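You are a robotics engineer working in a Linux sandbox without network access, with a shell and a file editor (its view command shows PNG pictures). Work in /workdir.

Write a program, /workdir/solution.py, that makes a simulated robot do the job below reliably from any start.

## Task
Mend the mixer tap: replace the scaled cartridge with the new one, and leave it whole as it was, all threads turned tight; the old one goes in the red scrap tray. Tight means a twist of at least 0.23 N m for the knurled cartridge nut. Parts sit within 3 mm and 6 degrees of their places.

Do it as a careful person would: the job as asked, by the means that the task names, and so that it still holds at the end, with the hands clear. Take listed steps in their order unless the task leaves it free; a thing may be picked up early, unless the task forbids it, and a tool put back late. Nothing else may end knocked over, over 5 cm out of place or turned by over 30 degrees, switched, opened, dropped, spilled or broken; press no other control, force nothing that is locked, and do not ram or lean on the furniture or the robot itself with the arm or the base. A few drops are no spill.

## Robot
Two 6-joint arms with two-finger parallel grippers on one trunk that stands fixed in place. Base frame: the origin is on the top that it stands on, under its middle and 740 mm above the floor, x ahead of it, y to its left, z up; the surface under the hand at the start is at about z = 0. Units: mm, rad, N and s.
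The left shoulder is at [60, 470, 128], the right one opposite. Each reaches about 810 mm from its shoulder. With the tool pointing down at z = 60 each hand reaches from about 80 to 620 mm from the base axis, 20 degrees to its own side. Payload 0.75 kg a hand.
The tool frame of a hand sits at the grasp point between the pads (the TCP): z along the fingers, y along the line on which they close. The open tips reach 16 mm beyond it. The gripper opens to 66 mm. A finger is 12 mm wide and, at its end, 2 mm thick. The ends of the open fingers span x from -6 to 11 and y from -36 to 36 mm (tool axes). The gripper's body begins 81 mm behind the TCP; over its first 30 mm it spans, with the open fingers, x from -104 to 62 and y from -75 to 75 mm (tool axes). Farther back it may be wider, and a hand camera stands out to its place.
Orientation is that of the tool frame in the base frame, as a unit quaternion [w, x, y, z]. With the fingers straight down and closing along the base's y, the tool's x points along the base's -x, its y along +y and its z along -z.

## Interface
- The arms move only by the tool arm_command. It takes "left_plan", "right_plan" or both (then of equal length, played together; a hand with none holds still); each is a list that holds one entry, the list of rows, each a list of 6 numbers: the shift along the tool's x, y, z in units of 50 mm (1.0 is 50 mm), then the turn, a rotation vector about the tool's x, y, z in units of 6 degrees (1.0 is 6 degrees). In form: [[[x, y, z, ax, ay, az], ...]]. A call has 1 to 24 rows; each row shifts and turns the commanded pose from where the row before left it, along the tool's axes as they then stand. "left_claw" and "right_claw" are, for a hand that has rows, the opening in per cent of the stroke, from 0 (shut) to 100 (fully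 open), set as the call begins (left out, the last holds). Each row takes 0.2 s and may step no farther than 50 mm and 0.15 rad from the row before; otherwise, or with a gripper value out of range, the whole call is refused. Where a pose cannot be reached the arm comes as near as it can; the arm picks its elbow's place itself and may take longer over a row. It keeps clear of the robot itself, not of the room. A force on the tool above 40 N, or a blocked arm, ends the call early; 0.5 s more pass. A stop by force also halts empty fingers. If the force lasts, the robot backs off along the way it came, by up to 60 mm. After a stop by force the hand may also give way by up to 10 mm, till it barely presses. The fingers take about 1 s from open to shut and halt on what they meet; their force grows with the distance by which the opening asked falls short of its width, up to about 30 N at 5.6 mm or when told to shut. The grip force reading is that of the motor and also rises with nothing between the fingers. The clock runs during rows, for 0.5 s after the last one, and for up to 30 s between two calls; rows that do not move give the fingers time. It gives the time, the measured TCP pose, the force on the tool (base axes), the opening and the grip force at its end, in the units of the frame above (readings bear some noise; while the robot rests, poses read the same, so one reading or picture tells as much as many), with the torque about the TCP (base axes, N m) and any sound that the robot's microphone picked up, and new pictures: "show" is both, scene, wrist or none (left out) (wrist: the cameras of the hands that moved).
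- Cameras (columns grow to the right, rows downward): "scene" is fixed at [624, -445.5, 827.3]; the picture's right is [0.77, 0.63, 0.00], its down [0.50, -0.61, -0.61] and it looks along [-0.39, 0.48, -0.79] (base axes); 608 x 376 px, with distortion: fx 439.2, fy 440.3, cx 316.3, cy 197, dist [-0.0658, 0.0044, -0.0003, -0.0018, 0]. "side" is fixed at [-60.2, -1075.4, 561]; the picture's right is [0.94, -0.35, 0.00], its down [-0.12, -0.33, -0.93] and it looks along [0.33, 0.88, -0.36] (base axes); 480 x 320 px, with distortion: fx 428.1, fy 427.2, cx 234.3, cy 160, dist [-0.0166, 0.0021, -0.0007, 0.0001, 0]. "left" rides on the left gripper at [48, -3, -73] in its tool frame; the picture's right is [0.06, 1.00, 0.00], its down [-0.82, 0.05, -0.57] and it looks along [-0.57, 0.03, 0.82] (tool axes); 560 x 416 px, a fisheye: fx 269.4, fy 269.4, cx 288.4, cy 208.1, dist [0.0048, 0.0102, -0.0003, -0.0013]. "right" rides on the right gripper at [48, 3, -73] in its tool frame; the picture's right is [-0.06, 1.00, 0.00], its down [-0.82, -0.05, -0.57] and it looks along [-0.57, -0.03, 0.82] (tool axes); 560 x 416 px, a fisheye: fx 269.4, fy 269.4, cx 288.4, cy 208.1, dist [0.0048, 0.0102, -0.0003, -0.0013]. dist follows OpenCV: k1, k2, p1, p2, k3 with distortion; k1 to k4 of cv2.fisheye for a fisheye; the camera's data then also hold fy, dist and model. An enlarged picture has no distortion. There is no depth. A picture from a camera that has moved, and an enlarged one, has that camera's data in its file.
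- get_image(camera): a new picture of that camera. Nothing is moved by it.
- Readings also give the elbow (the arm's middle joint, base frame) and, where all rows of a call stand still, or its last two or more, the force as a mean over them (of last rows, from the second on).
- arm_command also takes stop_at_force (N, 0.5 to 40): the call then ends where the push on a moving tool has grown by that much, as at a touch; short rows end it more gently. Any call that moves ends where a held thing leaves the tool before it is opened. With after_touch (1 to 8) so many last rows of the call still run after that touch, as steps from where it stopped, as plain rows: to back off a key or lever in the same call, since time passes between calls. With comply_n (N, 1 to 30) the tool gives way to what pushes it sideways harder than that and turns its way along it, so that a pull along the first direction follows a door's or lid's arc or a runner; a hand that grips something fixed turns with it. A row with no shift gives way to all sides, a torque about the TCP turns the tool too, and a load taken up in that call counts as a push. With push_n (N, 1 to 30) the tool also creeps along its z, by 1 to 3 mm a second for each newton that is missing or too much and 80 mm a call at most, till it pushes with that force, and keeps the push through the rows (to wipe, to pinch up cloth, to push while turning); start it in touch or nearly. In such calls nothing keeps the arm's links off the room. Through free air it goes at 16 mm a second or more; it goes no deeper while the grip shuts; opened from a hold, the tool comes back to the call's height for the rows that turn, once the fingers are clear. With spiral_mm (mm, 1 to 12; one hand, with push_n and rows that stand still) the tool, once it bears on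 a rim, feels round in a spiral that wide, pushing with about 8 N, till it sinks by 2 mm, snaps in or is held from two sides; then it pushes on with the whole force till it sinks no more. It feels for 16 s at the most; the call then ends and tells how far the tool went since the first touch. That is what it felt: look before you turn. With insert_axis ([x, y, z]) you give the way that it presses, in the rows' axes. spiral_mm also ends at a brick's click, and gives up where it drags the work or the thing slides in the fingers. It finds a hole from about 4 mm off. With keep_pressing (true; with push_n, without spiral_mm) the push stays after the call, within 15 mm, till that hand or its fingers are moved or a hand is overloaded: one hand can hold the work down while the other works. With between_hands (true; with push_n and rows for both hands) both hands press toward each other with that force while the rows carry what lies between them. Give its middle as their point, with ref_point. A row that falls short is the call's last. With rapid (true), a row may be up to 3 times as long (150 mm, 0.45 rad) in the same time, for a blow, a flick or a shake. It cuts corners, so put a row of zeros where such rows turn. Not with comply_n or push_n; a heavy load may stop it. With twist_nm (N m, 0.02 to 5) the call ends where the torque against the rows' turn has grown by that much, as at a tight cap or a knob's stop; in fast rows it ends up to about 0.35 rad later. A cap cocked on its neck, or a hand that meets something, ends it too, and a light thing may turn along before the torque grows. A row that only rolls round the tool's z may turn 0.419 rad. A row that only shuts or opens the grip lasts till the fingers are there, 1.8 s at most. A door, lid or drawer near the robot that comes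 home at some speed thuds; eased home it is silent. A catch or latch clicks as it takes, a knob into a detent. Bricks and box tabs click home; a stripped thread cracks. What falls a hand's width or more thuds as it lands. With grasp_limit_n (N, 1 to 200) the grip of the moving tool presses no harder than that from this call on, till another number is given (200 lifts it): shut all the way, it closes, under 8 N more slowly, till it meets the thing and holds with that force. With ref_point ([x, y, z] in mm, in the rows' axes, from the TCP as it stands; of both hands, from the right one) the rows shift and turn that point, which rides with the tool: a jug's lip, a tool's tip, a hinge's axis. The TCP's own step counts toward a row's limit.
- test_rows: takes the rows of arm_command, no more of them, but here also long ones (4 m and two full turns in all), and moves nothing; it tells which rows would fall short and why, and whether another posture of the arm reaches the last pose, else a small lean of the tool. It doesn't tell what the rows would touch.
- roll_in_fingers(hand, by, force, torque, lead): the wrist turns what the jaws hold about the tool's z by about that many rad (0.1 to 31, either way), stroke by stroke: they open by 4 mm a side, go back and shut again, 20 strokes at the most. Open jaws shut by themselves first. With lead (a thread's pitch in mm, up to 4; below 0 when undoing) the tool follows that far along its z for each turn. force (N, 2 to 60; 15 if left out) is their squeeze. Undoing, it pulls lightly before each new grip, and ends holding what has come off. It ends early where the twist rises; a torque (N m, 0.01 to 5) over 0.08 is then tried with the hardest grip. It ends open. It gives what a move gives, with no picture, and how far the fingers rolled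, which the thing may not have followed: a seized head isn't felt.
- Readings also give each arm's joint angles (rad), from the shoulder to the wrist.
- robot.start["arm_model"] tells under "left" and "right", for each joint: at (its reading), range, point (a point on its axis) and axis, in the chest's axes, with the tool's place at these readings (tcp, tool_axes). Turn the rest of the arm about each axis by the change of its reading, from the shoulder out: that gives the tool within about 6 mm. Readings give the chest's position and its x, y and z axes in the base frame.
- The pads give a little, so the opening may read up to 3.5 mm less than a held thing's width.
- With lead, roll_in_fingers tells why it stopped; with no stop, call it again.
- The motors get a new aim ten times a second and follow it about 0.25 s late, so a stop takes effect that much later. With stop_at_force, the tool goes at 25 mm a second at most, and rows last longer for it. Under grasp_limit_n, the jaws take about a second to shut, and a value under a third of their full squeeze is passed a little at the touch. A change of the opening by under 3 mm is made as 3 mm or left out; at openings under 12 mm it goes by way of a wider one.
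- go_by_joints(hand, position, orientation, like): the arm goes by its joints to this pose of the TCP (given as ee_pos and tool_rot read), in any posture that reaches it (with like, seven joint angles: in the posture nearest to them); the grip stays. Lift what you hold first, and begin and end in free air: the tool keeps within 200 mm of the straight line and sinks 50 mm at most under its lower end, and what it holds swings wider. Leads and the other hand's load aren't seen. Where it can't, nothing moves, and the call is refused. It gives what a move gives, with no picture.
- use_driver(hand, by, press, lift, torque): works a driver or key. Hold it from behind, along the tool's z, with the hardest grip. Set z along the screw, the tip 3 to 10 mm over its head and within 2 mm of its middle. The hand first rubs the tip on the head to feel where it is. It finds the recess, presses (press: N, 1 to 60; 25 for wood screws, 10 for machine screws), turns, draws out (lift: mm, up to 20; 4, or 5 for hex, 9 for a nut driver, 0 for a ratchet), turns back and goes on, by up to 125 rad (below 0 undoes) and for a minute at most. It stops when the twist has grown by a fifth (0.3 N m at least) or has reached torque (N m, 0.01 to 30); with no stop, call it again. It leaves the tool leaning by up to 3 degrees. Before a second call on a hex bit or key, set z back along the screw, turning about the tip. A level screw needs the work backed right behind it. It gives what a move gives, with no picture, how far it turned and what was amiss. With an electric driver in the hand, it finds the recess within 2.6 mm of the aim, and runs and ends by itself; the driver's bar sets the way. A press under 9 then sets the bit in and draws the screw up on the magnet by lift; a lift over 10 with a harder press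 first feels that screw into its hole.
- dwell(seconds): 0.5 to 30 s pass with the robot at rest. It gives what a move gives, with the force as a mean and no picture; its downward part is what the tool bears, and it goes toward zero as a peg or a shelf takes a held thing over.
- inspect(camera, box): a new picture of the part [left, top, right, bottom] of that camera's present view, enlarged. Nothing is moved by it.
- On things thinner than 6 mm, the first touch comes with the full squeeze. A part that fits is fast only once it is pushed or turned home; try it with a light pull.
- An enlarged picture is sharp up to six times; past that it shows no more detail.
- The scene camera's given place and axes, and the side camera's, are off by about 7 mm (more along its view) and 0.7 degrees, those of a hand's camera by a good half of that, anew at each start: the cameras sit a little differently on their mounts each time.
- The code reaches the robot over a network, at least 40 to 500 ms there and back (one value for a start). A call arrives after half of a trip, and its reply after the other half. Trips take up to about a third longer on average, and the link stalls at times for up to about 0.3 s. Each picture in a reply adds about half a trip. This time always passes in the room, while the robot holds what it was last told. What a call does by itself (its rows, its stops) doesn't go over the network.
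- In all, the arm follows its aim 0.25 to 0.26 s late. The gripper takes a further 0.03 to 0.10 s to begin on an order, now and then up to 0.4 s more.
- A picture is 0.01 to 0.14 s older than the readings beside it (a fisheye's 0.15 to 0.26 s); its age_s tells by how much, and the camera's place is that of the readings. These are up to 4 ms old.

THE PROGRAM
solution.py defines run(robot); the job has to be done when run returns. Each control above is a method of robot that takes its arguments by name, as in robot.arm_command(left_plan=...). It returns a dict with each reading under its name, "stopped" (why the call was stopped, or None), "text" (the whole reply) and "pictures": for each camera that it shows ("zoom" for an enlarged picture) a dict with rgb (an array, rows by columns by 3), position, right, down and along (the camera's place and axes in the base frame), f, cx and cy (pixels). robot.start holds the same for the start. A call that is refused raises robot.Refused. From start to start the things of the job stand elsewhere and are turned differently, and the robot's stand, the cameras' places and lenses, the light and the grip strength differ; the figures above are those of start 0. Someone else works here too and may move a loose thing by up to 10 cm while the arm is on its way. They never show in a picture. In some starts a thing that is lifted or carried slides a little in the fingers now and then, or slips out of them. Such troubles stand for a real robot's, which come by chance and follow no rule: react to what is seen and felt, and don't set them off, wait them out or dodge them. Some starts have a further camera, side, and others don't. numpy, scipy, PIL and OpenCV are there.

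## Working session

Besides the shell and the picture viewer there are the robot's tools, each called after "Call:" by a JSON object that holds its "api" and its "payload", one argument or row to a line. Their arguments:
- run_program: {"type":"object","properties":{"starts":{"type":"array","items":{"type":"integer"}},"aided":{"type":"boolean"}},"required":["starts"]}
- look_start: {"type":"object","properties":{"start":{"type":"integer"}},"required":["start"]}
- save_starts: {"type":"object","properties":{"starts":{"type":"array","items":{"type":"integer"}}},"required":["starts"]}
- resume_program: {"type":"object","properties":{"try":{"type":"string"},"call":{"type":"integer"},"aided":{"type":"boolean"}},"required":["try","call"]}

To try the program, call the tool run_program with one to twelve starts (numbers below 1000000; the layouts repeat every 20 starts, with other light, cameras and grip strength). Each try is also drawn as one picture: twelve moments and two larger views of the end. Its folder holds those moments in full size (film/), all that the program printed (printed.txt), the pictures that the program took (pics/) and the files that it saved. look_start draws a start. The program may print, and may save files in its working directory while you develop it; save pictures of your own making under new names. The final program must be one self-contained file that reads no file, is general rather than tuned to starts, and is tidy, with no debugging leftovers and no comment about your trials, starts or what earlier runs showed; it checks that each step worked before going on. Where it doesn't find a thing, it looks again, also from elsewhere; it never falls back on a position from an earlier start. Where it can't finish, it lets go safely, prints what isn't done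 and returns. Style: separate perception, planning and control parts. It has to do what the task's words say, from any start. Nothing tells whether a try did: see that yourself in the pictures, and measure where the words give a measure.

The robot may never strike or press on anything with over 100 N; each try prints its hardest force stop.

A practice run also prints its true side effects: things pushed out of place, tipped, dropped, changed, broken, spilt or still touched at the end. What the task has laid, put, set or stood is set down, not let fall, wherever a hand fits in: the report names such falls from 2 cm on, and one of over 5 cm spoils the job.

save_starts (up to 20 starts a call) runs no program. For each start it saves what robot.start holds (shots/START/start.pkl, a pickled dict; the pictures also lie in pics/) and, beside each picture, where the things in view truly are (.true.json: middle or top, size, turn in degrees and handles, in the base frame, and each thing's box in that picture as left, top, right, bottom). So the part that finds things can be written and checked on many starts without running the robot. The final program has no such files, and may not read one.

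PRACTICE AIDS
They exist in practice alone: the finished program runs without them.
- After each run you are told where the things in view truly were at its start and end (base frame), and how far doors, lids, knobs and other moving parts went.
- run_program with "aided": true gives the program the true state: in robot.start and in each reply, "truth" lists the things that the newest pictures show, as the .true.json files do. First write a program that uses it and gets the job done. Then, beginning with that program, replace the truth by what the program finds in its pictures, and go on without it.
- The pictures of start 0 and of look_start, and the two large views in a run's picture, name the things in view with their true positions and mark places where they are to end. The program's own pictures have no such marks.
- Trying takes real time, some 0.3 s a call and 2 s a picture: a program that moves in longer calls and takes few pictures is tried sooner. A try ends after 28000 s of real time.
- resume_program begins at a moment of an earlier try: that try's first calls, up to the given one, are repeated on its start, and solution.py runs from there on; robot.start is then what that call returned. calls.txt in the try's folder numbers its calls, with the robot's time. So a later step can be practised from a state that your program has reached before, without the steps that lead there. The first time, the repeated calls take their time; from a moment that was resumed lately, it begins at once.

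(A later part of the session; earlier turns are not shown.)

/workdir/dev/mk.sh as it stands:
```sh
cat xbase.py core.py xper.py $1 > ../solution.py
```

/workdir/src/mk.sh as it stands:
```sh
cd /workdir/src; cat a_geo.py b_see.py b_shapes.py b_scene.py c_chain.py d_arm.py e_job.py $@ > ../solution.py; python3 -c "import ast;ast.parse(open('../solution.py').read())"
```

```bash
cd /workdir/src; cat c_chain.py d_arm.py
```

```text
# ----------------------------------------------------------------------------------------------------------------------
# Planning
# ----------------------------------------------------------------------------------------------------------------------

class Chain:
    """The kinematics of one arm. offsets and rest stand for what the arm's readings are known to be off by.

    spin is 1 if the last joint's angle grows counterclockwise, as seen from behind the tool, and -1 otherwise.
    """

    MARGIN = np.array([0.1, 0.1, 0.35, 0.1, 0.1, 0.1])

    def __init__(self, start, side, base):
        model = start["arm_model"][side]
        self.moving = [i for i, axis in enumerate(model["axis"]) if np.linalg.norm(axis) > 0.5]
        chest = base @ frame(np.transpose(start["chest axes"]), start["chest position"])
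        self.zero = np.array(model["at"])[self.moving]
        self.low, self.high = np.array(model["range"])[self.moving].T + [self.MARGIN, -self.MARGIN]
        self.low[1] = -0.2  # an upper arm that leans farther back could meet the room
        self.points = carry(chest, model["point"])[self.moving]
        self.axes = unit(model["axis"])[self.moving] @ chest[:3, :3].T
        self.tool = chest @ frame(Rotation.from_matrix(np.transpose(model["tool_axes"])).as_matrix(), model["tcp"])
        self.spin = -np.sign(self.axes[5] @ self.tool[:3, 2])
        self.offsets, self.rest = np.zeros(6), np.zeros(6)

    def forward(self, joints):
        """The tool's pose and its Jacobian."""
        rotation, shift, axes, points = np.eye(3), np.zeros(3), [], []
        for axis, point, angle in zip(self.axes, self.points, joints + self.offsets - self.zero):
            axes.append(rotation @ axis)
            points.append(rotation @ point + shift)
            rotation = rotation @ turn(axis * angle)
            shift = points[-1] - rotation @ point
        pose = nudged(frame(rotation, shift) @ self.tool, self.rest)
        return pose, np.vstack([np.cross(axes, pose[:3, 3] - points).T, np.transpose(axes)])

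    def solve(self, goal, joints=None):
        """The joint angles that come closest to the goal, and by how much they miss it."""
        scale, joints = np.repeat([1.0, 200.0], 3), (self.zero if joints is None else joints).copy()
        pose = self.forward(joints)[0]
        bearings = [np.arctan2(*(end[:2, 3] - self.points[0, :2])[::-1]) for end in (goal, pose)]
        swing = wrapped(bearings[0] - bearings[1])
        joints[0] += swing * np.sign(self.axes[0, 2])
        joints[5] = wrapped(joints[5] + self.spin * (yaw_of(goal @ inverse(pose)) - swing))
        for _ in range(20):
            pose, jacobian = self.forward(joints)
            miss, jacobian = gap(goal, pose) * scale, jacobian * scale[:, None]
            for _ in range(2):
                step = np.linalg.solve(jacobian.T @ jacobian + 25 * np.eye(6), jacobian.T @ miss)
                jacobian = jacobian * np.where(step < 0, joints > self.low, joints < self.high)
            joints, last = np.clip(joints + step / max(1, np.abs(step).max() / 0.4), self.low, self.high), joints
            if np.abs(joints - last).max() < 2e-4:
                break
        return joints, np.linalg.norm(miss)

    def strain(self, poses):
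        """A cost for taking these poses one after the other: a stretched arm is less exact."""
        joints, cost = None, 0.0
        for pose in poses:
            joints, miss = self.solve(pose, joints)
            cost += 20 * miss + 30 * max(0, 0.85 - joints[2]) + 40 * max(0, abs(joints[5]) - 2.6) + 0.2 * abs(joints[5])
        return cost


PADS = np.array([3.0, 0.0, 9.0])
LEANS, ALL_LEANS = np.radians([0, 7, 14, 21, 28]), np.radians(np.arange(-177, 180, 6))
HOVER, ROOM = 55.0, 15.0
GRIPPER = np.concatenate([grid(np.linspace(-104, 62, 9), np.linspace(-75, 75, 8), -81)[:, :3],
                          grid(steps(22, 22) + 50, steps(22, 22), -62)[:, :3],
                          grid(steps(45, 45), steps(45, 45), [-130, -175, -220])[:, :3]])


def hand_points(opening):
    """Points on the outside of a hand, in its tool frame."""
    fingers = [(x, side * (opening / 2 + y), z) for side in (-1, 1)
               for z, xs, ys in ((16, (-2, 10), (0, 3)), (-8, (-11, 14), (3, 14)), (-34, (-20, 19), (5, 25)),
                                 (-55, (-27, 29), (7, 30, 50))) for x in xs for y in ys]
    return np.concatenate([GRIPPER, fingers])


def opening_for(part):
    return min(66.0, part.width + 25)


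def grip_on(part, heading, lean, pads=PADS):
    """The tool's pose in the part's frame."""
    return pointing_down(part.hold * UP, heading, lean) @ frame(position=-pads)


def resting(part):
    """The part's pose, without a slight tilt, which is more likely a fault of measuring."""
    return upright(part.placed[:3, 3], yaw_of(part.placed)) if tilt_of(part.placed) < 0.12 else part.placed


def lift_from(part, holder, scene):
    """How far the part is raised from the holder, and how far over it a hand begins its approach."""
    return max(40.0, part.clear + 12 - part.seat) if holder is scene.tap else HOVER


def clearance(points, things):
    return min((thing.shape.distance(carry(inverse(thing.placed), points)).min() for thing in things), default=np.inf)


def stance_cost(scene, hand, part, holder, pose, grip):
    """A cost for having the hand at this grip with the part at the pose."""
    tool = pose @ grip
    body = carry(tool, GRIPPER)
    if tool[2, 2] > -0.5 or body[:, 2].min() < BOARD_TOP + 6:
        return np.inf
    others = [thing for thing in scene.things if thing not in (part, holder) and thing.parent is not scene.tap or
              thing.parent is scene.tap and holder is not scene.tap and thing is not part]
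    crowding = max(0.0, ROOM - clearance(carry(tool, hand_points(opening_for(part))), others))
    lowness = max(0.0, BOARD_TOP + 20 - body[:, 2].min())
    toward_leaflet = max(0.0, (body[:, 0] - 130 - 0.4 * body[:, 2]).max())
    return 3 * crowding + lowness + toward_leaflet + hand.chain.strain([tool, raised(tool, lift_from(part, holder, scene))])


def plan_place(scene, hand, part, grip, places):
    """The cheapest of the places, each a holder and a pose in its frame, for this grip; with its cost."""
    costs = [stance_cost(scene, hand, part, holder, holder.placed @ pose, grip) for holder, pose in places]
    return min(costs), places[int(np.argmin(costs))]


def plan_grip(scene, hands, part, places):
    """The hand and the grip with which the part is best taken from where it is to one of the places, if there is one."""
    pose, options = resting(part), []
    headings = part.headings if abs(pose[2, 2]) > 0.7 else (0, np.pi)
    for hand, lean, heading in itertools.product(hands, LEANS if part.stands else ALL_LEANS, headings):
        grip = grip_on(part, heading, lean)
        cost = 12 * (np.pi - tilt_of(pose @ grip)) + hand.parked + stance_cost(scene, hand, part, part.parent, pose, grip)
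        options.append((cost, hand, grip))
    best = (150.0, None)
    for cost, hand, grip in sorted(options, key=lambda option: option[0]):
        if cost < best[0]:
            best = min(best, (cost + plan_place(scene, hand, part, grip, places)[0], (hand, grip)), key=lambda b: b[0])
    return best[1]


def plan_spots(scene, hands, part, stances, room=65):
    """Free places on the board for the part in these stances, one for each hand that has a good one within easy reach."""
    others, options = [thing for thing in scene.things if thing is not part], []
    spots = grid(steps(100, 20), steps(300, 20), BOARD_TOP)[:, :3]
    costs = 0.02 * np.abs(spots[:, 1]) + (90 + room - np.linalg.norm(spots[:, :2] - scene.tap.pose[:2, 3], axis=1)).clip(0)
    for i, spot in enumerate(spots):
        points = part.footprint + spot
        beyond = np.maximum(np.abs(points[:, 0] + 15) - 110, np.abs(points[:, 1]) - 305).max()
        costs[i] += 2 * max(0, beyond) + 0.02 * max(0, room - clearance(points + 17 * UP, others)) ** 2
    for hand in hands:
        reach = np.linalg.norm(spots[:, :2] - hand.chain.points[0, :2], axis=1)
        total = costs + 0.3 * (np.abs(reach - 370) - 110).clip(0)
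        options.append((total.min(), spots[total.argmin()]))
    best = min(cost for cost, _ in options)
    return [(scene.board, upright(spot) @ stance) for cost, spot in options if cost < best + 20 for stance in stances]


def turned(stances, yaws=AROUND):
    return [upright((0, 0, 0), yaw) @ stance for stance in stances for yaw in yaws]


def plan_view(hand, point, height=200):
    """A pose within easy reach from which the hand's camera has a free view of the point on the table."""
    shoulder = hand.chain.points[0, :2]
    way = point[:2] - shoulder
    reach = np.clip(np.linalg.norm(way), 330, 520)
    lean = np.arctan2(np.linalg.norm(way) - reach, height).clip(-0.4, 0.6)
    return pointing_down([*(shoulder + reach * unit(way)), height], np.arctan2(way[1], way[0]), lean)


def plan_path(scene, hand, goal):
    """Joint angles, a short step apart, that take the hand to the goal over the things in its way."""
    start, (end, miss) = hand.joints, hand.chain.solve(goal)
    if miss > 8:
        raise Trouble(f"the {hand.name} cannot reach its goal")
    points, others = hand.outline(), [thing for thing in scene.things if thing is not hand.load]

    def room(path):
        return clearance(np.concatenate([carry(hand.chain.forward(joints)[0], points) for joints in path]), others)

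    needed, options = min(ROOM, room([start]) - 1, room([end]) - 1), []
    for height in (0, max(hand.pose[2, 3], goal[2, 3]), 160, 190, 215, 240):
        lifted = [hand.chain.solve(raised(pose, max(0, height - pose[2, 3])), joints)[0]
                  for pose, joints in ((hand.pose, start), (goal, end))]
        corners, path = [start, *lifted, end], []
        for a, b in zip(corners, corners[1:]):
            length = np.abs(b - a) @ [450, 450, 350, 180, 180, 0]
            count = int(np.ceil(max(length / 25, np.abs(b - a).sum() / 0.11) - 0.05))
            path += list(np.linspace(a, b, count + 1)[1:])
        options.append((room(path + [end]), path))
        if options[-1][0] >= needed:
            return path
    best, path = max(options, key=lambda option: option[0])
    if best < min(needed, 4):
        raise Trouble(f"the {hand.name} has no free way to its goal")
    return path


# ----------------------------------------------------------------------------------------------------------------------
# Control: the hands
# ----------------------------------------------------------------------------------------------------------------------

class Hand(Thing):
    """One arm with its gripper and camera. Its pose is the true one: the readings, corrected by what the camera saw."""

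    PLAY = np.array([1.2, 11.0, 3.0, 2.0, 2.5, 1.2]) * 1e-3
    STIFFNESS = np.array([100, 240, 170, 50, 150, 12]) * 1e3

    def __init__(self, robot, side, base, reply):
        super().__init__(side + " hand", Shape())
        self.robot, self.side, self.base = robot, side, base
        self.nominal, self.chain = Chain(robot.start, side, base), Chain(robot.start, side, base)
        self.normal, self.evidence = np.diag(np.r_[np.full(6, 0.03), np.full(3, 15)] ** -2), np.zeros(9)
        self.slack, self.load, self.parked, self.heard = np.zeros(6), None, False, ""
        self.read(reply)
        self.lens = View(reply["pictures"][side])
        self.camera = Thing("camera", Shape(), base @ self.lens.pose)
        self.camera.attach(self)

    def call(self, control, **arguments):
        try:
            return getattr(self.robot, control)(**arguments)
        except self.robot.Refused as refusal:
            raise Trouble(f"a call was refused: {refusal}")

    def read(self, reply):
        w, x, y, z = reply[self.side + "_tool_rot"]
        tool = self.base @ frame(Rotation.from_quat([x, y, z, w]).as_matrix(), reply[self.side + "_ee_pos"])
        joints = np.array(reply[self.side + "_joint angles"])[self.chain.moving]
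        pose, jacobian = self.nominal.forward(joints)
        self.joints = joints + np.linalg.solve(jacobian, gap(tool, pose))
        self.pose = self.chain.forward(self.joints)[0]
        self.opening, self.wrist = reply[self.side + "_opening"], self.chain.spin * self.joints[5]
        self.push, self.twist = reply[self.side + "_contact_force"][2], reply[self.side + "_wrist_torque"][2]
        self.heard += str(reply.get("heard") or "")

    def learn(self, fully):
        """Takes the present pose, as a picture gave it, for the truth. A full view also tells of the joints' offsets."""
        if fully:
            pose, jacobian = self.nominal.forward(self.joints)
            weights = np.repeat([1.0, 250.0], 3)
            slope = np.c_[jacobian, np.eye(6, 3)] * weights[:, None]
            self.normal += slope.T @ slope
            self.evidence += slope.T @ (gap(self.pose, pose) * weights)
            self.chain.offsets = np.linalg.solve(self.normal, self.evidence)[:6]
        self.chain.rest = np.zeros(6)
        self.chain.rest = gap(self.pose, self.chain.forward(self.joints)[0])

    def over(self, point, height, lean=0.0):
        """The pose at this height over the point, heading away from the shoulder."""
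        return pointing_down([*point[:2], height], np.arctan2(*(point - self.chain.points[0])[1::-1]), lean)

    def outline(self):
        """Points on the outside of the hand and round what it holds."""
        points = hand_points(self.opening)
        if self.load:
            corners = [self.load.footprint + height * UP for height in (0, self.load.height)]
            points = np.concatenate([points, carry(self.load.pose, np.concatenate(corners))])
        return points

    def view(self, picture):
        view = View(picture)
        for outline in finger_outlines(self.opening):
            view.cover(carry(inverse(self.camera.pose), loop(outline, 3)[None, :, 0]), 0.012)
        return view

    def settle(self):
        """Pictures are older than the readings, so the arm has to stand for a moment before one is taken."""
        self.read(self.call("dwell", seconds=0.6))

    def wide_view(self):
        return self.view(self.call("get_image", camera=self.side)["pictures"][self.side])

    def close_view(self, point, radius):
        seen_at = carry(inverse(self.camera.placed), point)
        half = min(130, self.lens.focal[0] * radius / np.linalg.norm(seen_at))
        middle = np.clip(self.lens.project(seen_at), half, self.lens.size - half)
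        box = [int(value) for value in np.r_[middle - half, middle + half]]
        return self.view(self.call("inspect", camera=self.side, box=box)["pictures"]["zoom"])

    def run(self, rows, opening=None, **options):
        """Runs rows given in mm and rad; gives the reason if the call was stopped."""
        rows = (np.array(rows) / np.repeat([50, np.radians(6)], 3)).tolist()
        if opening is not None:
            options[self.side + "_claw"] = float(100 * opening / 66)
        reply = self.call("arm_command", **{self.side + "_plan": [rows]}, **options)
        self.read(reply)
        if reply["stopped"] or "push_n" in options:
            self.slack[:] = 0
        if self.load and self.opening < self.load.width - 4:
            raise Trouble(f"the {self.load.name} slipped out of the fingers")
        return reply["stopped"]

    def set_fingers(self, opening):
        self.run(np.zeros((2, 6)), opening)

    def roll(self, angle, pace, **options):
        """Turns the last joint alone, counterclockwise as seen from above; gives the reason if it was stopped."""
        count = int(np.ceil(abs(angle) / pace))
        rows = grid(about_z=np.full(count, -angle / max(count, 1)))
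        for first in range(0, count, 24):
            stopped = self.run(rows[first:first + 24], **options)
            if stopped:
                return stopped

    def _slack_after(self, travel, slack):
        """Friction leaves each joint behind its aim, by the slack, on the side from which it came."""
        ahead = np.sign(travel) * np.maximum(self.PLAY, np.sign(travel) * slack)
        return np.where(np.abs(travel) > 3e-4, ahead, slack)

    def _aim_at(self, aims, opening=None):
        poses = [self.nominal.forward(aim)[0] for aim in [self.joints + self.slack, *aims]]
        moves = [inverse(before) @ after for before, after in zip(poses, poses[1:])]
        return self.run([np.r_[move[:3, 3], turn_of(move[:3, :3])] for move in moves], opening)

    def bear(self, force):
        """Sets the joints' aims off from where they stand, so that the hand bears straight up with this force."""
        torques = force * self.chain.forward(self.joints)[1][2]
        aim, last = self.joints + torques / self.STIFFNESS + np.tanh(torques / 500) * self.PLAY, self.joints + self.slack
        stopped = self._aim_at(np.linspace(last, aim, 3 + int(np.abs(aim - last).sum() / 0.04))[1:])
        if not stopped:
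            self.slack = aim - self.joints
        return stopped

    def tug(self, by):
        """One brisk pull straight up; the inertia of what the load is stuck on keeps that in its place."""
        jacobian = self.chain.forward(self.joints)[1]
        give = jacobian @ (jacobian[2] / self.STIFFNESS)
        self.run([(by / give[2] * give.reshape(2, 3) @ self.pose[:3, :3]).ravel()], rapid=True)
        self.slack[:] = 0

    def follow(self, path, opening=None):
        """Moves through these joint angles, taking up the slack of each joint that turns back; tells if it was stopped."""
        for first in range(0, len(path), 24):
            start = joints = self.joints
            slack, aims = self.slack, []
            for goal in path[first:first + 24]:
                slack, joints = self._slack_after(goal - joints, slack), goal
                aims.append(joints + slack)
            stopped = self._aim_at(aims, opening)
            if stopped:
                return stopped
            moved = np.abs(self.joints - start) > 1.5e-3
            self.slack = np.where(moved, np.sign(slack) * self.PLAY, slack + joints - self.joints).clip(-2 * self.PLAY, 2 * self.PLAY)

    def trim(self, change, point):
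        """The joints' travel for a small change at the point, and the rise that it gives.

        A joint that has to turn back lands less surely, and is left alone if the others can do its work.
        """
        tolerance = np.array([0.3, 0.3, 1.5, 0.015, 0.015, 0.015])
        jacobian = self.chain.forward(self.joints)[1]
        jacobian[:3] += np.cross(jacobian[3:].T, point - self.pose[:3, 3]).T
        slope, wanted, options = jacobian / tolerance[:, None], change / tolerance, []
        for used in itertools.product((0, 1), repeat=6):
            part = slope * used
            travel = np.linalg.solve(part.T @ part + 100 * np.eye(6), part.T @ wanted)
            doubt = 0.12 * self.PLAY * used + 0.25 * np.abs(self._slack_after(travel, self.slack) - self.slack)
            options.append((np.sum((part @ travel - wanted) ** 2) + np.sum((slope * doubt) ** 2), tuple(travel)))
        travel = np.array(min(options)[1])
        return travel, jacobian[2] @ travel

    def creep(self, goal, pace, tolerance=np.inf, force=13.0):
        """Brings the hand, or what it holds, up or down to the goal, keeping it in line; tells whether it got there.

        It gives up, and eases off, when the hand stays behind its aim against this force.
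        """
        thing, owed, spare = self.load or self, 0.0, 3
        way = np.sign(goal[2, 3] - thing.placed[2, 3])
        while owed < 2 or (-way * self.push < force and owed < 2.5 * force):
            change, height = gap(goal, thing.placed), thing.placed[2, 3]
            if change[2] * way < 1.5:
                spare -= 1
                if np.hypot(*change[:2]) < tolerance or spare < 0:
                    return True
            change[2] = way * np.clip(change[2] * way, 0, pace)
            travel, rise = self.trim(change, thing.placed[:3, 3])
            if self.follow(np.linspace(self.joints, self.joints + travel, 3 + int(np.abs(travel).sum() / 0.08))[1:]):
                return False
            asked, gained = max(rise * way, 0.5), max((thing.placed[2, 3] - height) * way, 0)
            owed = 0.0 if gained > 0.6 * asked and -way * self.push < 10 else max(0.0, owed + asked - gained)
        self.run(np.tile(np.r_[-way * owed / 4 * self.pose[2, :3], 0, 0, 0], (4, 1)))
        self.slack[:] = 0
        return False

    def press(self, force, **options):
        """Pushes straight down with this force."""
        return self.run(np.zeros((8, 6)), push_n=force, insert_axis=(-self.pose[2, :3]).tolist(), **options)
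```

```bash
cd /workdir/src; cat b_shapes.py b_scene.py; sh mk.sh dbg.py
```

```text
# ----------------------------------------------------------------------------------------------------------------------
# Perception: the things of the job, and finding them
# ----------------------------------------------------------------------------------------------------------------------

BOARD_TOP, TRAY_FLOOR = 9.0, 4.0
BOARD = Shape(boxes=[(79, 91, -156, -144, 9, 22)],
              edges=[(rectangle(-147, 127, -327, 327, 8, 6), wood_outside)])
TAP = Shape(cylinders=[(27, 44, 47.8), (24, 44, 106.3), (16, 106, 116.9)],
            boxes=[(-55, 55, -75, 75, 9, 17), (-40, 40, -56, 56, 17, 44), (-114, 0, -15, 15, 62, 100),
                   (40, 58, -22, 22, 17, 38)],
            edges=[(rectangle(-40, 40, -56, 56, 44, 2), warm_inside), (ring(27, 47.8), any_step),
                   (ring(24, 106.3), any_step), (ring(16, 116.9), any_step), (ring(13.9, 116.9), any_step)],
            walls=[(24, 55, 105, any_step)], tint=warm_inside)
TRAY = Shape(boxes=[(-42, 42, -55, 55, 0, 22)],
             edges=[(line(a + (22,), b + (22,), 3), red_inside) for a, b in
                    (((-42, -44), (-42, 44)), ((-31, 55), (31, 55)), ((42, 44), (42, -44)), ((31, -55), (-31, -55)))],
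             tint=red_inside)
NUT = Shape(cylinders=[(20, 0, 26)],
            edges=[(ring(20.3, 0.5, 2.5), any_step), (ring(19.9, 26), any_step), (ring(10.4, 26.1), any_step)],
            underside=[ring(16.9, 0)], walls=[(20.4, 2, 24, any_step)], tint=gold_inside)
COVER = Shape(cylinders=[(24, 0, 18), (22.8, 0, 31.3), (10.9, 0, 33.7)],
              edges=[(ring(24, 0.2, 2.5), any_step), (ring(22.8, 31.3), any_step), (ring(10.9, 33.7, 1), any_step)],
              underside=[ring(21.9, 0)], walls=[(24, 1, 16, any_step)])
LEVER = Shape(cylinders=[(20, 0.4, 20), (18, 0.4, 22)], boxes=[(-78, -10, -9, 9, 13, 20), (-78, -10, -6.5, 6.5, 13, 22)],
              edges=[(ring(19.9, 0.4, 2.5), any_step), (ring(20, 20), any_step), (ring(18, 22), any_step),
                     (ring(2, 22.3, 0.6, -12, 3), red_inside), (ring(2, 22.3, 0.6, -12, -3), blue_inside),
                     (line((-75, 6.5, 22), (-22, 6.5, 22)), any_step), (line((-22, -6.5, 22), (-75, -6.5, 22)), any_step)],
              underside=[rectangle(-4.3, 4.3, -4.3, 4.3, 0.4, 1),
                         line((-75, 6.5, 13), (-22, 6.5, 13)), line((-22, -6.5, 13), (-75, -6.5, 13))],
              walls=[(20, 2, 19, any_step)])


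def cartridge(body, tint):
    corners = [(x, y) for x in (-3.9, 3.9) for y in (-3.9, 3.9)]
    return Shape(cylinders=[(12.5, 1, 29.8), (9.3, 29, 36.8)], boxes=[(-4, 4, -4, 4, 36, 57.2)],
                 edges=[(ring(12.5, 1, 1), body), (ring(12.5, 29.8, 1), any_step), (ring(9.3, 36.8, 1), any_step),
                        (rectangle(-4, 4, -4, 4, 57.2, 0.8), any_step),
                        (np.concatenate([line(corner + (40,), corner + (56,), 1) for corner in corners]), any_step)],
                 walls=[(12.5, 2, 29, body)], tint=tint)


NEW_CARTRIDGE, OLD_CARTRIDGE = cartridge(blue_inside, blue_inside), cartridge(any_step, warm_inside)

# The outline of one finger from the middle of its inner face, in the tool's frame.
FINGER = np.array([(9.44, -0.06, 16.59), (-1.54, -0.09, 16.63), (-25.49, 6.65, -49.78), (-27, 7, -62), (11, 60, -70),
                   (29, 60, -55), (21, 27, -40), (18.38, 24.64, -34.38), (8.83, 2.42, 15.03)])


def finger_outlines(opening):
    outline = FINGER + [0, opening / 2, 0]
    return outline, outline * [1, -1, 1]


def find_mount(view, nominal, opening):
    """Where the camera truly sits on its hand, from the fingers in its picture; None if they cannot be made out."""
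    edges = []
    for outline, order in zip(finger_outlines(opening), (1, -1)):
        for a, b, low, high, pitch in ((0, 1, 0.15, 0.85, 1), (1, 2, 0.05, 0.9, 2.5), (7, 8, 0.2, 0.96, 1.8)):
            ends = [outline[a] + share * (outline[b] - outline[a]) for share in (low, high)]
            edges.append(line(*ends[::order], pitch))
    fingers = Thing("fingers", Shape(edges=[(np.concatenate(edges), dark_inside)]))
    camera = Thing("camera", Shape(), nominal)
    search(camera, view, fingers, [], camera, grid(steps(12, 1), steps(11, 1), steps(12, 2)), 0.011)
    found = fit(camera, [view], [fingers], [], {camera: np.repeat([4, 0.004], 3)}, [0.022, 0.011, 0.011])
    return camera.pose if found[fingers][0] > 0.5 else None


def find_board(view):
    """The board's pose in the base frame, or None if the picture does not show it."""
    camera, board, tries = Thing("camera", Shape(), view.pose), Thing("board", BOARD), []
    for yaw in steps(0.8, 0.2):
        board.pose = upright([300, 0, 0], yaw)
        changes = grid(steps(180, 10), steps(200, 10), about_z=steps(0.08, 0.04))
        tries.append((search(camera, view, board, [], board, changes, 0.009, 60), board.pose))
    board.pose = max(tries, key=lambda entry: entry[0])[1]
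    found = fit(camera, [view], [board], [], {board: np.array([10, 10, 5, 0, 0, 0.04])}, [0.02, 0.01, 0.006])
    board.pose[2, 3] = 0
    return board.pose if found[board][1] > 40 else None


ROUND, FOUND = 360, 0.5
AROUND, SQUARE = np.arange(12) * np.pi / 6, np.arange(4) * np.pi / 2


class Part(Thing):
    """A loose part of the tap.

    seat, entry and clear are the heights of its foot where it sits on the tap, where its close fit begins and where it
    is free of the tap. The pads hold it at the height hold over its foot, where it is width wide, from one of the
    headings. It may be mounted in any of the turns.
    """

    def __init__(self, name, shape, seat, entry, clear, hold, width, sides, headings, turns):
        super().__init__(name, shape, sides=sides)
        self.seat, self.entry, self.clear, self.hold, self.width = seat, entry, clear, hold, width
        self.headings, self.turns, self.rest = headings, turns, seat
        self.radius, self.height = shape.cylinders[0][0], max(solid[-1] for solid in [*shape.cylinders, *shape.boxes])
        points = grid(steps(84, 12), steps(24, 12), 17)[:, :3]
        self.footprint = points[shape.distance(points) < 5] * [1, 1, 0]
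        self.lying = [frame(turn([0, np.pi / 2, 0]), [-self.height / 2, 0, self.radius])]
        self.inverted = [frame(turn([np.pi, 0, 0]), self.height * UP)] if self.height < 2 * self.radius else []

    @property
    def stands(self):
        return tilt_of(self.placed) < 0.7

    def sits(self):
        """Tells whether the part, as measured on the tap, is in its place. A short edge tells less surely of a turn."""
        turned = 0 if self.sides == ROUND else abs(wrapped(yaw_of(self.pose), 2 * np.pi / self.sides)) / np.sqrt(self.sides)
        off = self.pose[:3, 3] - self.rest * UP
        return np.hypot(*off[:2]) < 2.5 and abs(off[2]) < 2.5 and max(turned, tilt_of(self.pose)) < np.radians(4.5)


class Scene:
    """What is known of the things on the board. A thing is found when the share FOUND of its edges is met."""

    def __init__(self):
        self.board, self.tap, self.tray = Thing("board", BOARD), Thing("tap", TAP), Thing("scrap tray", TRAY, sides=2)
        along_handle = np.r_[steps(0.5, 0.25), steps(0.5, 0.25) + np.pi]
        self.lever = Part("lever", LEVER, 145, 159, 159, 13.5, 39, 1, along_handle, [0])
        self.cover = Part("cover", COVER, 107, 134, 159, 21, 47, ROUND, AROUND, [0])
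        self.nut = Part("nut", NUT, 108, 120, 159, 15.5, 39.4, ROUND, AROUND, AROUND)
        self.old = Part("old cartridge", OLD_CARTRIDGE, 101, 117, 117, 50, 7, 4, SQUARE, SQUARE)
        self.new = Part("new cartridge", NEW_CARTRIDGE, 101, 117, 117, 50, 7, 4, SQUARE, SQUARE)
        self.nut.rest = 113
        self.lever.lying = [self.lever.lying[0] @ upright((0, 0, 0), roll) for roll in (-1.72, 1.72)]
        self.things = [self.board, self.tap, self.lever, self.cover, self.nut, self.old]
        for part in self.things[2:]:
            part.parent, part.pose = self.tap, upright(part.seat * UP)

    @property
    def landmarks(self):
        return [self.board, self.tap] + [thing for thing in self.things if thing.parent is self.tap]

    def in_tray(self, point):
        return self.tray in self.things and (np.abs(carry(inverse(self.tray.pose), point)[:2]) < (42, 55)).all()

    def floor(self, point):
        on_board = -150 < point[0] < 130 and abs(point[1]) < 330
        return BOARD_TOP * on_board + TRAY_FLOOR * self.in_tray(point)

    def forget(self, thing):
        """Strikes a thing that is no longer where it was from the list of known things."""
        thing.attach(None)
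        self.things = [other for other in self.things if other is not thing]

    def locate(self, camera, views, doubt=3.0):
        """Corrects the pose of the camera's hand, which is off by about doubt mm, by the edges of board and tap."""
        spreads = {camera.parent: np.repeat([doubt, doubt / 200], 3)}
        if views[0].fisheye:
            fit(camera, views[:1], [self.board], self.things, spreads, np.geomspace(0.012 * min(doubt, 5), 0.008, 4))
            spreads[self.tap] = np.array([2, 2, 0, 0, 0, 0.03])
        return fit(camera, views, self.landmarks, self.things, spreads, [0.025, 0.014, 0.008, 0.004])

    def locate_anew(self, camera, view):
        """The same for a hand whose pose is only roughly known."""
        turns = grid(about_x=steps(0.2, 0.02), about_y=steps(0.2, 0.02), about_z=steps(0.15, 0.03))
        search(camera, view, self.board, self.things, camera.parent, turns, 0.022)
        self.locate(camera, [view], 15)
        return self.locate(camera, [view])

    def follow_tap(self, camera, view):
        """Looks for a tap that has been shifted, first near by and then farther off; tells whether it was found."""
        before, mm = self.tap.pose, 1 / np.linalg.norm(self.tap.pose[:3, 3] + 60 * UP - camera.placed[:3, 3])
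        for span, swing in ((20, 0.3), (110, 0.7)):
            turned = [nudged(before, change) for change in grid(about_z=steps(swing, 0.1))]
            self.tap.pose = self.sweep(camera, view, self.tap, turned, span, mm)[0]
            if self.measure(camera, [view], self.tap, [2, 2, 0, 0, 0, 0.05]) >= FOUND + 0.1:
                return True
            self.tap.pose = before
        return False

    def sweep(self, camera, view, thing, poses, span, mm):
        """Shifts each of the poses by up to span to where the thing's edges stand out most; gives them, the best first."""
        tries, pitch = [], max(2, span / 36)
        for thing.pose in poses:
            shifts = grid(steps(span, pitch), steps(span, pitch))
            tries.append((search(camera, view, thing, self.things, thing, shifts, 0.75 * pitch * mm), thing.pose))
        return [pose for _, pose in sorted(tries, key=lambda entry: -entry[0])]

    def measure(self, camera, views, thing, spread):
        """Fits the thing to the pictures, within about this spread, if it is there; gives the share of its edges met."""
        erect = abs(thing.pose[2, 2]) > 0.8
        hand, spread = camera.parent, np.minimum(spread, [np.inf] * 5 + [1.25 / thing.sides if erect else 0.1])
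        before, mm = (hand.pose, thing.pose), 1 / np.linalg.norm(thing.placed[:3, 3] - camera.placed[:3, 3])
        search(camera, views[-1], thing, self.things, thing, grid(*(steps(2.5 * s, 1) for s in spread[:3])), 0.8 * mm, 140)
        if spread[5] > 0.2:
            fit(camera, views, [thing], self.things, {thing: spread * [1, 1, 1, 1, 1, 0]}, np.array([2, 1]) * mm)
        search(camera, views[-1], thing, self.things, thing, grid(about_z=steps(2.5 * spread[5], 0.02)), 0.6 * mm, 400)
        targets = list(dict.fromkeys([thing] + self.landmarks))
        spreads = {hand: np.repeat([1, 0.004], 3), thing: spread}
        share, count = fit(camera, views, targets, self.things, spreads, np.array([2.5, 1.5, 1, 0.6, 0.5]) * mm)[thing]
        share *= min(1, count / 40)
        if share < FOUND:
            hand.pose, thing.pose = before
        return share

    def best_of(self, camera, views, thing, poses, spread, least=FOUND):
        """Measures the thing starting from each of the poses and keeps the best result; tells whether it was found."""
        hand, tries = camera.parent, [(least, camera.parent.pose, thing.pose)]
        for thing.pose in poses:
            hand.pose = tries[0][1]
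            tries.append((self.measure(camera, views, thing, spread), hand.pose, thing.pose))
        share, hand.pose, thing.pose = max(tries, key=lambda entry: entry[0])
        return share > least

    def likely_places(self, camera, view, thing):
        """The places on and round the board where the picture shows something like the thing, the likeliest first."""
        xs, ys = steps(240, 3), steps(420, 3)
        points = grid(xs, ys, 25)[:, :3]
        pixels, eye = view.project(carry(inverse(camera.placed), points)), camera.placed[:3, 3]
        free = view.shows(pixels) & (np.linalg.norm(points - eye, axis=1) < 480)
        for other in self.things:
            if other is not self.tray:
                inward = inverse(other.placed)
                free &= ~other.shape.hides(carry(inward, points), carry(inward, eye), 5)
        ground = eye + (points - eye) * (eye[2] - BOARD_TOP) / (eye[2] - 25)
        beyond = np.maximum(np.abs(ground[:, 0] + 10) - 140, np.abs(ground[:, 1]) - 330)
        regions = [(beyond < -8, 1.0), ((beyond > 8) & (ground[:, 0] < 140), 0.3)]
        if self.tray in self.things:
            off_tray = (np.abs(carry(inverse(self.tray.pose), points)[:, :2]) - (42, 55)).max(1)
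            regions = [(region & (off_tray > 12), weight) for region, weight in regions] + [(off_tray < -4, 0.5)]
        colours, oddness = view.sample(pixels).reshape(len(xs), len(ys), 3), 0
        for region, weight in regions:
            mask = np.float32(region & free).reshape(len(xs), len(ys), 1)
            usual = cv2.blur(colours * mask, (45, 45)) / (cv2.blur(mask, (45, 45))[..., None] + 1e-6)
            oddness = oddness + weight * mask[..., 0] * thing.shape.tint(colours, usual).clip(0)
        aside = np.linalg.norm(carry(inverse(camera.parent.pose), points)[:, :2], axis=1)
        oddness, places = cv2.GaussianBlur(oddness, (0, 0), 3).ravel() / (1 + (aside / 150) ** 2), []
        while len(places) < 3 and oddness.max() > 1.5:
            places.append(points[oddness.argmax()])
            oddness[np.linalg.norm(points - places[-1], axis=1) < 50] = 0
        return places

    def recognise(self, camera, view, thing, place):
        """Tells whether the thing is near the place, and if so takes note of how it stands or lies."""
        before, mm = thing.pose, 1 / np.linalg.norm(place - camera.placed[:3, 3])
        foot, poses = np.r_[place[:2], self.floor(place)], []
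        for other in self.things:
            for edge, _ in visible_edges(other, camera, self.things):
                view.cover(carry(inverse(camera.placed) @ other.placed, edge), 5 * mm)
        self.things = self.things + [thing]
        stances = [np.eye(4)] + (thing.lying + thing.inverted if isinstance(thing, Part) else [])
        for stance in stances:
            stance = nudged(stance, np.r_[-carry(stance, thing.shape.middle)[:2], 0, 0, 0, 0])
            yaws = steps(np.pi / (thing.sides if abs(stance[2, 2]) > 0.8 else 1), 0.1)
            poses += self.sweep(camera, view, thing, [upright(foot, yaw) @ stance for yaw in yaws], 44, mm)[:3]
        if self.best_of(camera, [view], thing, poses, [2, 2, 0, 0, 0, 2], FOUND + 0.1):
            return True
        self.forget(thing)
        thing.pose = before
        return False
```

```bash
cd /workdir/src; cat a_geo.py b_see.py
```

```text
"""Replaces the cartridge of a mixer tap.

The program has four parts: geometry, perception (edge models fitted to the pictures), planning (grips, places
and paths) and control (the arms and the steps of the job). Lengths are in mm and angles in rad. Poses are 4 x 4
matrices in the frame of the work board: its origin is on the table under the tap, x points to the back, z up.
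"""

import itertools

import cv2
import numpy as np
from scipy.spatial.transform import Rotation


class Trouble(Exception):
    """A step did not work, but may be tried again."""


class Fatal(Exception):
    """The job cannot be finished."""


# ----------------------------------------------------------------------------------------------------------------------
# Geometry
# ----------------------------------------------------------------------------------------------------------------------

UP = np.array([0.0, 0.0, 1.0])


def turn(vector):
    vector = np.asarray(vector, float)
    return cv2.Rodrigues(vector)[0] if vector.ndim == 1 else Rotation.from_rotvec(vector).as_matrix()


def turn_of(matrix):
    return Rotation.from_matrix(matrix).as_rotvec()


def frame(rotation=np.eye(3), position=(0, 0, 0)):
    result = np.zeros(np.shape(position)[:-1] + (4, 4))
    result[..., :3, :3], result[..., :3, 3], result[..., 3, 3] = rotation, position, 1
    return result


def inverse(pose):
    return np.linalg.inv(pose)


def carry(pose, points):
    return np.asarray(points, float) @ pose[:3, :3].T + pose[:3, 3]


def nudged(pose, change):
    """The pose shifted by change[:3] and turned about its own origin by change[3:]; also for many changes at once."""
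    return frame(turn(change[..., 3:]) @ pose[:3, :3], pose[:3, 3] + change[..., :3])


def gap(goal, pose):
    """The change that takes a pose to the goal."""
    return np.concatenate([goal[:3, 3] - pose[:3, 3], turn_of(goal[:3, :3] @ pose[:3, :3].T)])


def raised(pose, by):
    return frame(pose[:3, :3], pose[:3, 3] + by * UP)


def upright(position, yaw=0.0):
    return frame(turn(yaw * UP), position)


def yaw_of(pose):
    return np.arctan2(pose[1, 0] - pose[0, 1], pose[0, 0] + pose[1, 1])


def tilt_of(pose):
    return np.arccos(np.clip(pose[2, 2], -1, 1))


def pointing_down(position, heading=0.0, lean=0.0):
    """A tool pose with the fingers down, leaning toward the heading, which is also the way its camera looks."""
    return frame(turn(heading * UP) @ np.diag([-1.0, 1.0, -1.0]) @ turn([0, -lean, 0]), position)


def unit(vectors):
    vectors = np.asarray(vectors, float)
    return vectors / (np.linalg.norm(vectors, axis=-1, keepdims=True) + 1e-12)


def wrapped(angle, period=2 * np.pi):
    return (angle + period / 2) % period - period / 2


def steps(half_width, pitch):
    return np.arange(-round(half_width / pitch), round(half_width / pitch) + 1) * pitch


def grid(x=0, y=0, z=0, about_x=0, about_y=0, about_z=0):
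    """All changes that combine these values."""
    return np.stack(np.meshgrid(x, y, z, about_x, about_y, about_z, indexing="ij"), -1).reshape(-1, 6).astype(float)



# ----------------------------------------------------------------------------------------------------------------------
# Perception: pictures, shapes, and fitting the shapes' edges to the pictures
# ----------------------------------------------------------------------------------------------------------------------

class View:
    """One picture with its lens. Points are given in the camera's frame."""

    def __init__(self, picture):
        self.rgb = cv2.GaussianBlur(np.asarray(picture["rgb"], np.float32), (0, 0), 0.8)
        axes = np.array([picture["right"], picture["down"], picture["along"]]).T
        self.pose = frame(Rotation.from_matrix(axes).as_matrix(), picture["position"])
        self.focal = np.array([picture["f"], picture.get("fy", picture["f"])])
        self.centre = np.array([picture["cx"], picture["cy"]])
        self.fisheye = picture.get("model") == "fisheye"
        self.dist = np.asarray(picture.get("dist", np.zeros(5)), float)
        self.size = np.array(self.rgb.shape[1::-1])
        self.usable = np.zeros(self.rgb.shape[:2], np.float32)
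        self.usable[3:-3, 3:-3] = 1
        if self.fisheye:
            rows, columns = np.indices(self.usable.shape)
            self.usable[np.hypot(columns - self.centre[0], rows - self.centre[1]) > 1.07 * self.focal[0]] = 0

    def project(self, points):
        radius = np.hypot(points[..., 0], points[..., 1]) + 1e-9
        angle = np.arctan2(radius, points[..., 2])
        spread = np.minimum(angle, 1.8) if self.fisheye else np.tan(np.minimum(angle, 1.2))
        k, square = self.dist, spread ** 2
        higher = square ** 3 * (k[2] + k[3] * square) if self.fisheye else 0
        scale = spread * (1 + square * (k[0] + k[1] * square) + higher) / radius
        return points[..., :2] * scale[..., None] * self.focal + self.centre

    def sample(self, pixels, image=None):
        image = self.rgb if image is None else image
        flat = pixels.reshape(-1, 2).astype(np.float32)
        flat = np.pad(flat, ((0, 1024 - len(flat) % 1024), (0, 0))).reshape(-1, 1024, 2)
        values = cv2.remap(image, flat, None, cv2.INTER_LINEAR).reshape(-1, *image.shape[2:])
        return values[:pixels.size // 2].reshape(*pixels.shape[:-1], *image.shape[2:])

    def shows(self, pixels):
        return self.sample(pixels, self.usable) > 0.99

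    def cover(self, outlines, margin):
        """Leaves what lies within the outlines, or within this angle of them, out of all measurements."""
        corners = list(np.round(self.project(outlines)).astype(np.int32))
        cv2.fillPoly(self.usable, corners, 0)
        cv2.polylines(self.usable, corners, True, 0, int(2 * margin * self.focal[0]) + 1)


# How strongly the colours on an edge's inner and outer side speak for it.

def any_step(inner, outer):
    return np.linalg.norm(outer - inner, axis=-1) / 1.7


def dark_inside(inner, outer):
    return (outer - inner).mean(-1)


def more_of(tint):
    return lambda inner, outer: (inner - outer) @ np.float32(tint)


warm_inside, blue_inside = more_of([1, 0, -1]), more_of([-1, 0, 1])
red_inside, gold_inside = more_of([1, -1.5, 0.5]), more_of([0.3, 0.8, -1.2])


def wood_outside(inner, outer):
    return np.minimum((outer - inner)[..., 1], 3 * warm_inside(outer, inner) + 10)


# An edge is an array of points, each paired with one a little farther on. It runs clockwise round its inner side.

def line(start, end, pitch=1.5):
    start, end = np.asarray(start, float), np.asarray(end, float)
    count = max(2, round(np.linalg.norm(end - start) / pitch))
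    points = start + (np.arange(count)[:, None] + 0.5) / count * (end - start)
    return np.stack([points, points + 0.05 * unit(end - start)], 1)


def loop(corners, pitch=1.5):
    return np.concatenate([line(a, b, pitch) for a, b in zip(corners, np.roll(corners, -1, 0))])


def rectangle(x0, x1, y0, y1, z, pitch=1.5):
    return loop([(x0, y0, z), (x0, y1, z), (x1, y1, z), (x1, y0, z)], pitch)


def ring(radius, z, pitch=1.5, x=0.0, y=0.0):
    angles = np.linspace(0, 2 * np.pi, round(2 * np.pi * radius / pitch), endpoint=False)[:, None] - [0, 0.002]
    return np.stack([x + radius * np.cos(angles), y + radius * np.sin(angles), np.full_like(angles, z)], -1)


def flanks(radius, z0, z1, eye):
    """The two lines along which a cylinder's wall turns away from the eye."""
    bearing, spread = np.arctan2(eye[1], eye[0]), np.arccos(min(1, radius / np.hypot(eye[0], eye[1])))
    right, left = ([radius * np.cos(a), radius * np.sin(a)] for a in (bearing + spread, bearing - spread))
    return np.concatenate([line(right + [z1], right + [z0]), line(left + [z0], left + [z1])])


class Shape:
    """A solid of upright cylinders (radius, z0, z1) and boxes (x0, x1, y0, y1, z0, z1), with the edges to look for.

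    The edges of the underside count only in a view from the side or from below. The tint tells the solid from the board.
    """

    def __init__(self, cylinders=(), boxes=(), edges=(), underside=(), walls=(), tint=any_step):
        self.cylinders, self.boxes, self.walls, self.tint = cylinders, boxes, walls, tint
        self.edges, self.underside = list(edges), [(edge, any_step) for edge in underside]
        solids = np.reshape([*boxes, *((-r, r, -r, r, z0, z1) for r, z0, z1 in cylinders)] or np.zeros(6), (-1, 3, 2))
        self.middle = (solids.min((0, 2)) + solids.max((0, 2))) / 2

    def edges_from(self, eye):
        edges = self.edges + self.underside * bool(eye[2] - 20 < 0.4 * np.hypot(eye[0], eye[1]))
        edges = [(edge if eye[2] > edge[0, 0, 2] else edge[:, ::-1], test) for edge, test in edges]
        return edges + [(flanks(radius, z0, z1, eye), test) for radius, z0, z1, test in self.walls]

    def hides(self, points, eye, margin):
        """Which points lie behind the solid, grown by the margin, as seen from the eye."""
        way = eye - points
        way[np.abs(way) < 1e-6] = 1e-6
        hidden = np.zeros(len(points), bool)
        for box in self.boxes:
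            ends = (np.reshape(box, (3, 2)) + [-margin, margin] - points[..., None]) / way[..., None]
            hidden |= np.maximum(ends.min(2).max(1), 0) < np.minimum(ends.max(2).min(1), 1)
        square = (way[:, :2] ** 2).sum(1)
        nearest = -(way * points)[:, :2].sum(1) / square
        for radius, z0, z1 in self.cylinders:
            half = np.sqrt(np.maximum(nearest ** 2 + ((radius + margin) ** 2 - (points[:, :2] ** 2).sum(1)) / square, 0))
            ends = np.sort((np.array([z0 - margin, z1 + margin]) - points[:, 2:]) / way[:, 2:])
            hidden |= np.maximum(nearest - half, ends[:, 0]).clip(0) < np.minimum(nearest + half, ends[:, 1]).clip(None, 1)
        return hidden

    def distance(self, points):
        """How far each point is from the solid."""
        flat = np.c_[np.hypot(points[:, 0], points[:, 1]), points[:, 2]]
        outside = [flat - flat.clip([0, z0], [radius, z1]) for radius, z0, z1 in self.cylinders]
        outside += [points - points.clip(box[::2], box[1::2]) for box in self.boxes]
        return np.sqrt(np.min([(way ** 2).sum(1) for way in outside], 0))


class Thing:
    """A shape at a pose in its parent's frame, or in the board's. It looks the same in sides positions about its axis."""

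    def __init__(self, name, shape, pose=np.eye(4), parent=None, sides=1):
        self.name, self.shape, self.pose, self.parent, self.sides = name, shape, pose, parent, sides

    @property
    def placed(self):
        return self.pose if self.parent is None else self.parent.placed @ self.pose

    def attach(self, parent):
        """Hands the thing over to another parent, where it now is."""
        self.pose, self.parent = self.placed if parent is None else inverse(parent.placed) @ self.placed, parent


def visible_edges(thing, camera, things):
    """The thing's edges, in its own frame, without the stretches that are hidden from the camera."""
    eye, placed = camera.placed[:3, 3], thing.placed
    edges = thing.shape.edges_from(carry(inverse(placed), eye))
    points = carry(placed, np.concatenate([edge[:, 0] for edge, _ in edges]))
    seen = np.ones(len(points), bool)
    for other in things:
        inward = inverse(other.placed)
        margin = -0.25 if other is thing or other is thing.parent else 0.0 if other.parent is thing else 1.0
        seen &= ~other.shape.hides(carry(inward, points), carry(inward, eye), margin)
    parts = np.split(seen, np.cumsum([len(edge) for edge, _ in edges])[:-1])
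    return [(edge[part], test) for (edge, test), part in zip(edges, parts) if part.any()]


def across_and_along(pixels):
    along = unit(pixels[..., 1, :] - pixels[..., 0, :])
    return along[..., ::-1] * [1, -1], along


def search(camera, view, target, things, mover, changes, reach, most=70):
    """Makes that one of the changes to the mover's pose with which the target's edges stand out most; gives its score.

    The reach is the angle from an edge at which the colours on its two sides are compared.
    """
    start, edges, width = mover.pose, visible_edges(target, camera, things), max(1.5, reach * view.focal[0])
    relative = inverse(camera.placed) @ target.placed
    mover.pose = nudged(start, changes)
    relatives = (inverse(camera.placed) @ target.placed).astype(np.float32)
    stride, scores = 1 + sum(len(edge) for edge, _ in edges) // most, np.zeros(len(changes))
    for edge, test in edges:
        across = width * across_and_along(view.project(carry(relative, edge[::stride])))[0]
        pixels = view.project(np.float32(edge[::stride, 0]) @ relatives[:, :3, :3].swapaxes(1, 2) + relatives[:, None, :3, 3])
        strength = test(view.sample(pixels - across), view.sample(pixels + across))
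        scores += stride * ((strength / (np.abs(strength) + 25) - 0.2) * view.shows(pixels)).sum(1)
    mover.pose = mover.pose[scores.argmax()]
    return scores.max()


def find_steps(view, pixels, reach, test):
    """The three clearest steps across each point of a projected edge: where they lie, and how far to trust them."""
    across, along = across_and_along(pixels)
    offsets = np.arange(-reach - 2, reach + 2.01, 0.5)
    track = pixels[:, :1] + offsets[:, None] * across[:, None]
    colours = sum(view.sample(track + side * along[:, None]) for side in (-1.5, 0, 1.5)) / 3
    strength = np.where(view.shows(track[:, 2:-2]), test(colours[:, :-4], colours[:, 4:]), np.inf)
    low, middle, high = (part.clip(None, 1e4) for part in (strength[:, :-2], strength[:, 1:-1], strength[:, 2:]))
    peaks = np.where((middle > low) & (middle >= high) & (middle > 4) & (middle < 1e4), middle, 0)
    exact = offsets[3:-3] + 0.25 * (high - low) / np.maximum(2 * middle - low - high, 1e-6)
    best = np.argsort(-peaks, 1)[:, :3]
    peaks = np.take_along_axis(peaks, best, 1)
    places = (pixels[:, 0] * across).sum(1)[:, None] + np.take_along_axis(exact, best, 1)
    return across, places, peaks / (peaks + 12) * np.sqrt(peaks / (peaks[:, :1] + 1e-6))


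def fit(camera, views, targets, things, spreads, reaches):
    """Adjusts the poses of the things in spreads, within about these spreads, till the targets' edges meet the pictures.

    The reaches are the angles over which steps are sought, round by round. Gives for each target the share
    of its visible edges that was found and the number of points in that share.
    """
    movers, first = list(spreads), [thing.pose for thing in spreads]
    spread = np.concatenate([spreads[thing] for thing in movers])
    basis = np.diag(spread)[spread > 0]
    state, found = np.zeros(len(basis)), {target: (0.0, 0) for target in targets}

    def apply(values):
        for thing, pose, change in zip(movers, first, (values @ basis).reshape(-1, 6)):
            thing.pose = nudged(pose, change)

    for reach in reaches:
        groups = []
        for target in targets:
            edges, relative = visible_edges(target, camera, things), inverse(camera.placed) @ target.placed
            for view in views:
                marks = []
                for edge, test in edges:
                    pixels = view.project(carry(relative, edge))
                    shown = view.shows(pixels[:, 0])
                    if shown.any():
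                        steps = find_steps(view, pixels[shown], max(2.5, reach * view.focal[0]), test)
                        marks.append((edge[shown, 0], *steps))
                if marks:
                    groups.append((target, view, *map(np.concatenate, zip(*marks))))
        if not groups:
            break

        def predicted(values):
            apply(values)
            inward = inverse(camera.placed)
            return np.concatenate([(view.project(carry(inward @ target.placed, points)) * across).sum(1)
                                   for target, view, points, across, _, _ in groups])

        places, trust = (np.concatenate([group[i] for group in groups]) for i in (4, 5))
        focal = np.concatenate([np.full(len(group[2]), group[1].focal[0]) for group in groups])
        finest = np.maximum(0.5, 0.0012 * focal)
        base, origin, rows = predicted(state), state, np.arange(len(places))
        slope = np.stack([(predicted(state + 1e-3 * step) - base) * 1e3 for step in np.eye(len(state))], 1)
        for share in np.geomspace(1 / 2, 1 / 6, 6):
            width = np.maximum(share * reach * focal, finest)
            misses = (places - (base + slope @ (state - origin))[:, None]) / width[:, None]
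            weights = trust / (1 + misses ** 2) ** 2
            choice, scaled = weights.argmax(1), slope / width[:, None]
            miss, weight = misses[rows, choice], 0.3 * weights[rows, choice]
            stiffness = scaled.T @ (scaled * weight[:, None]) + np.eye(len(state))
            state = state + np.linalg.solve(stiffness, scaled.T @ (weight * miss) - state)
        apply(state)
        met = (np.abs(miss * width) < 2 * finest) & (weight > 0)
        owner = np.concatenate([np.full(len(group[2]), targets.index(group[0])) for group in groups])
        found.update({targets[i]: (met[owner == i].mean(), met[owner == i].sum()) for i in set(owner)})
    return found
```

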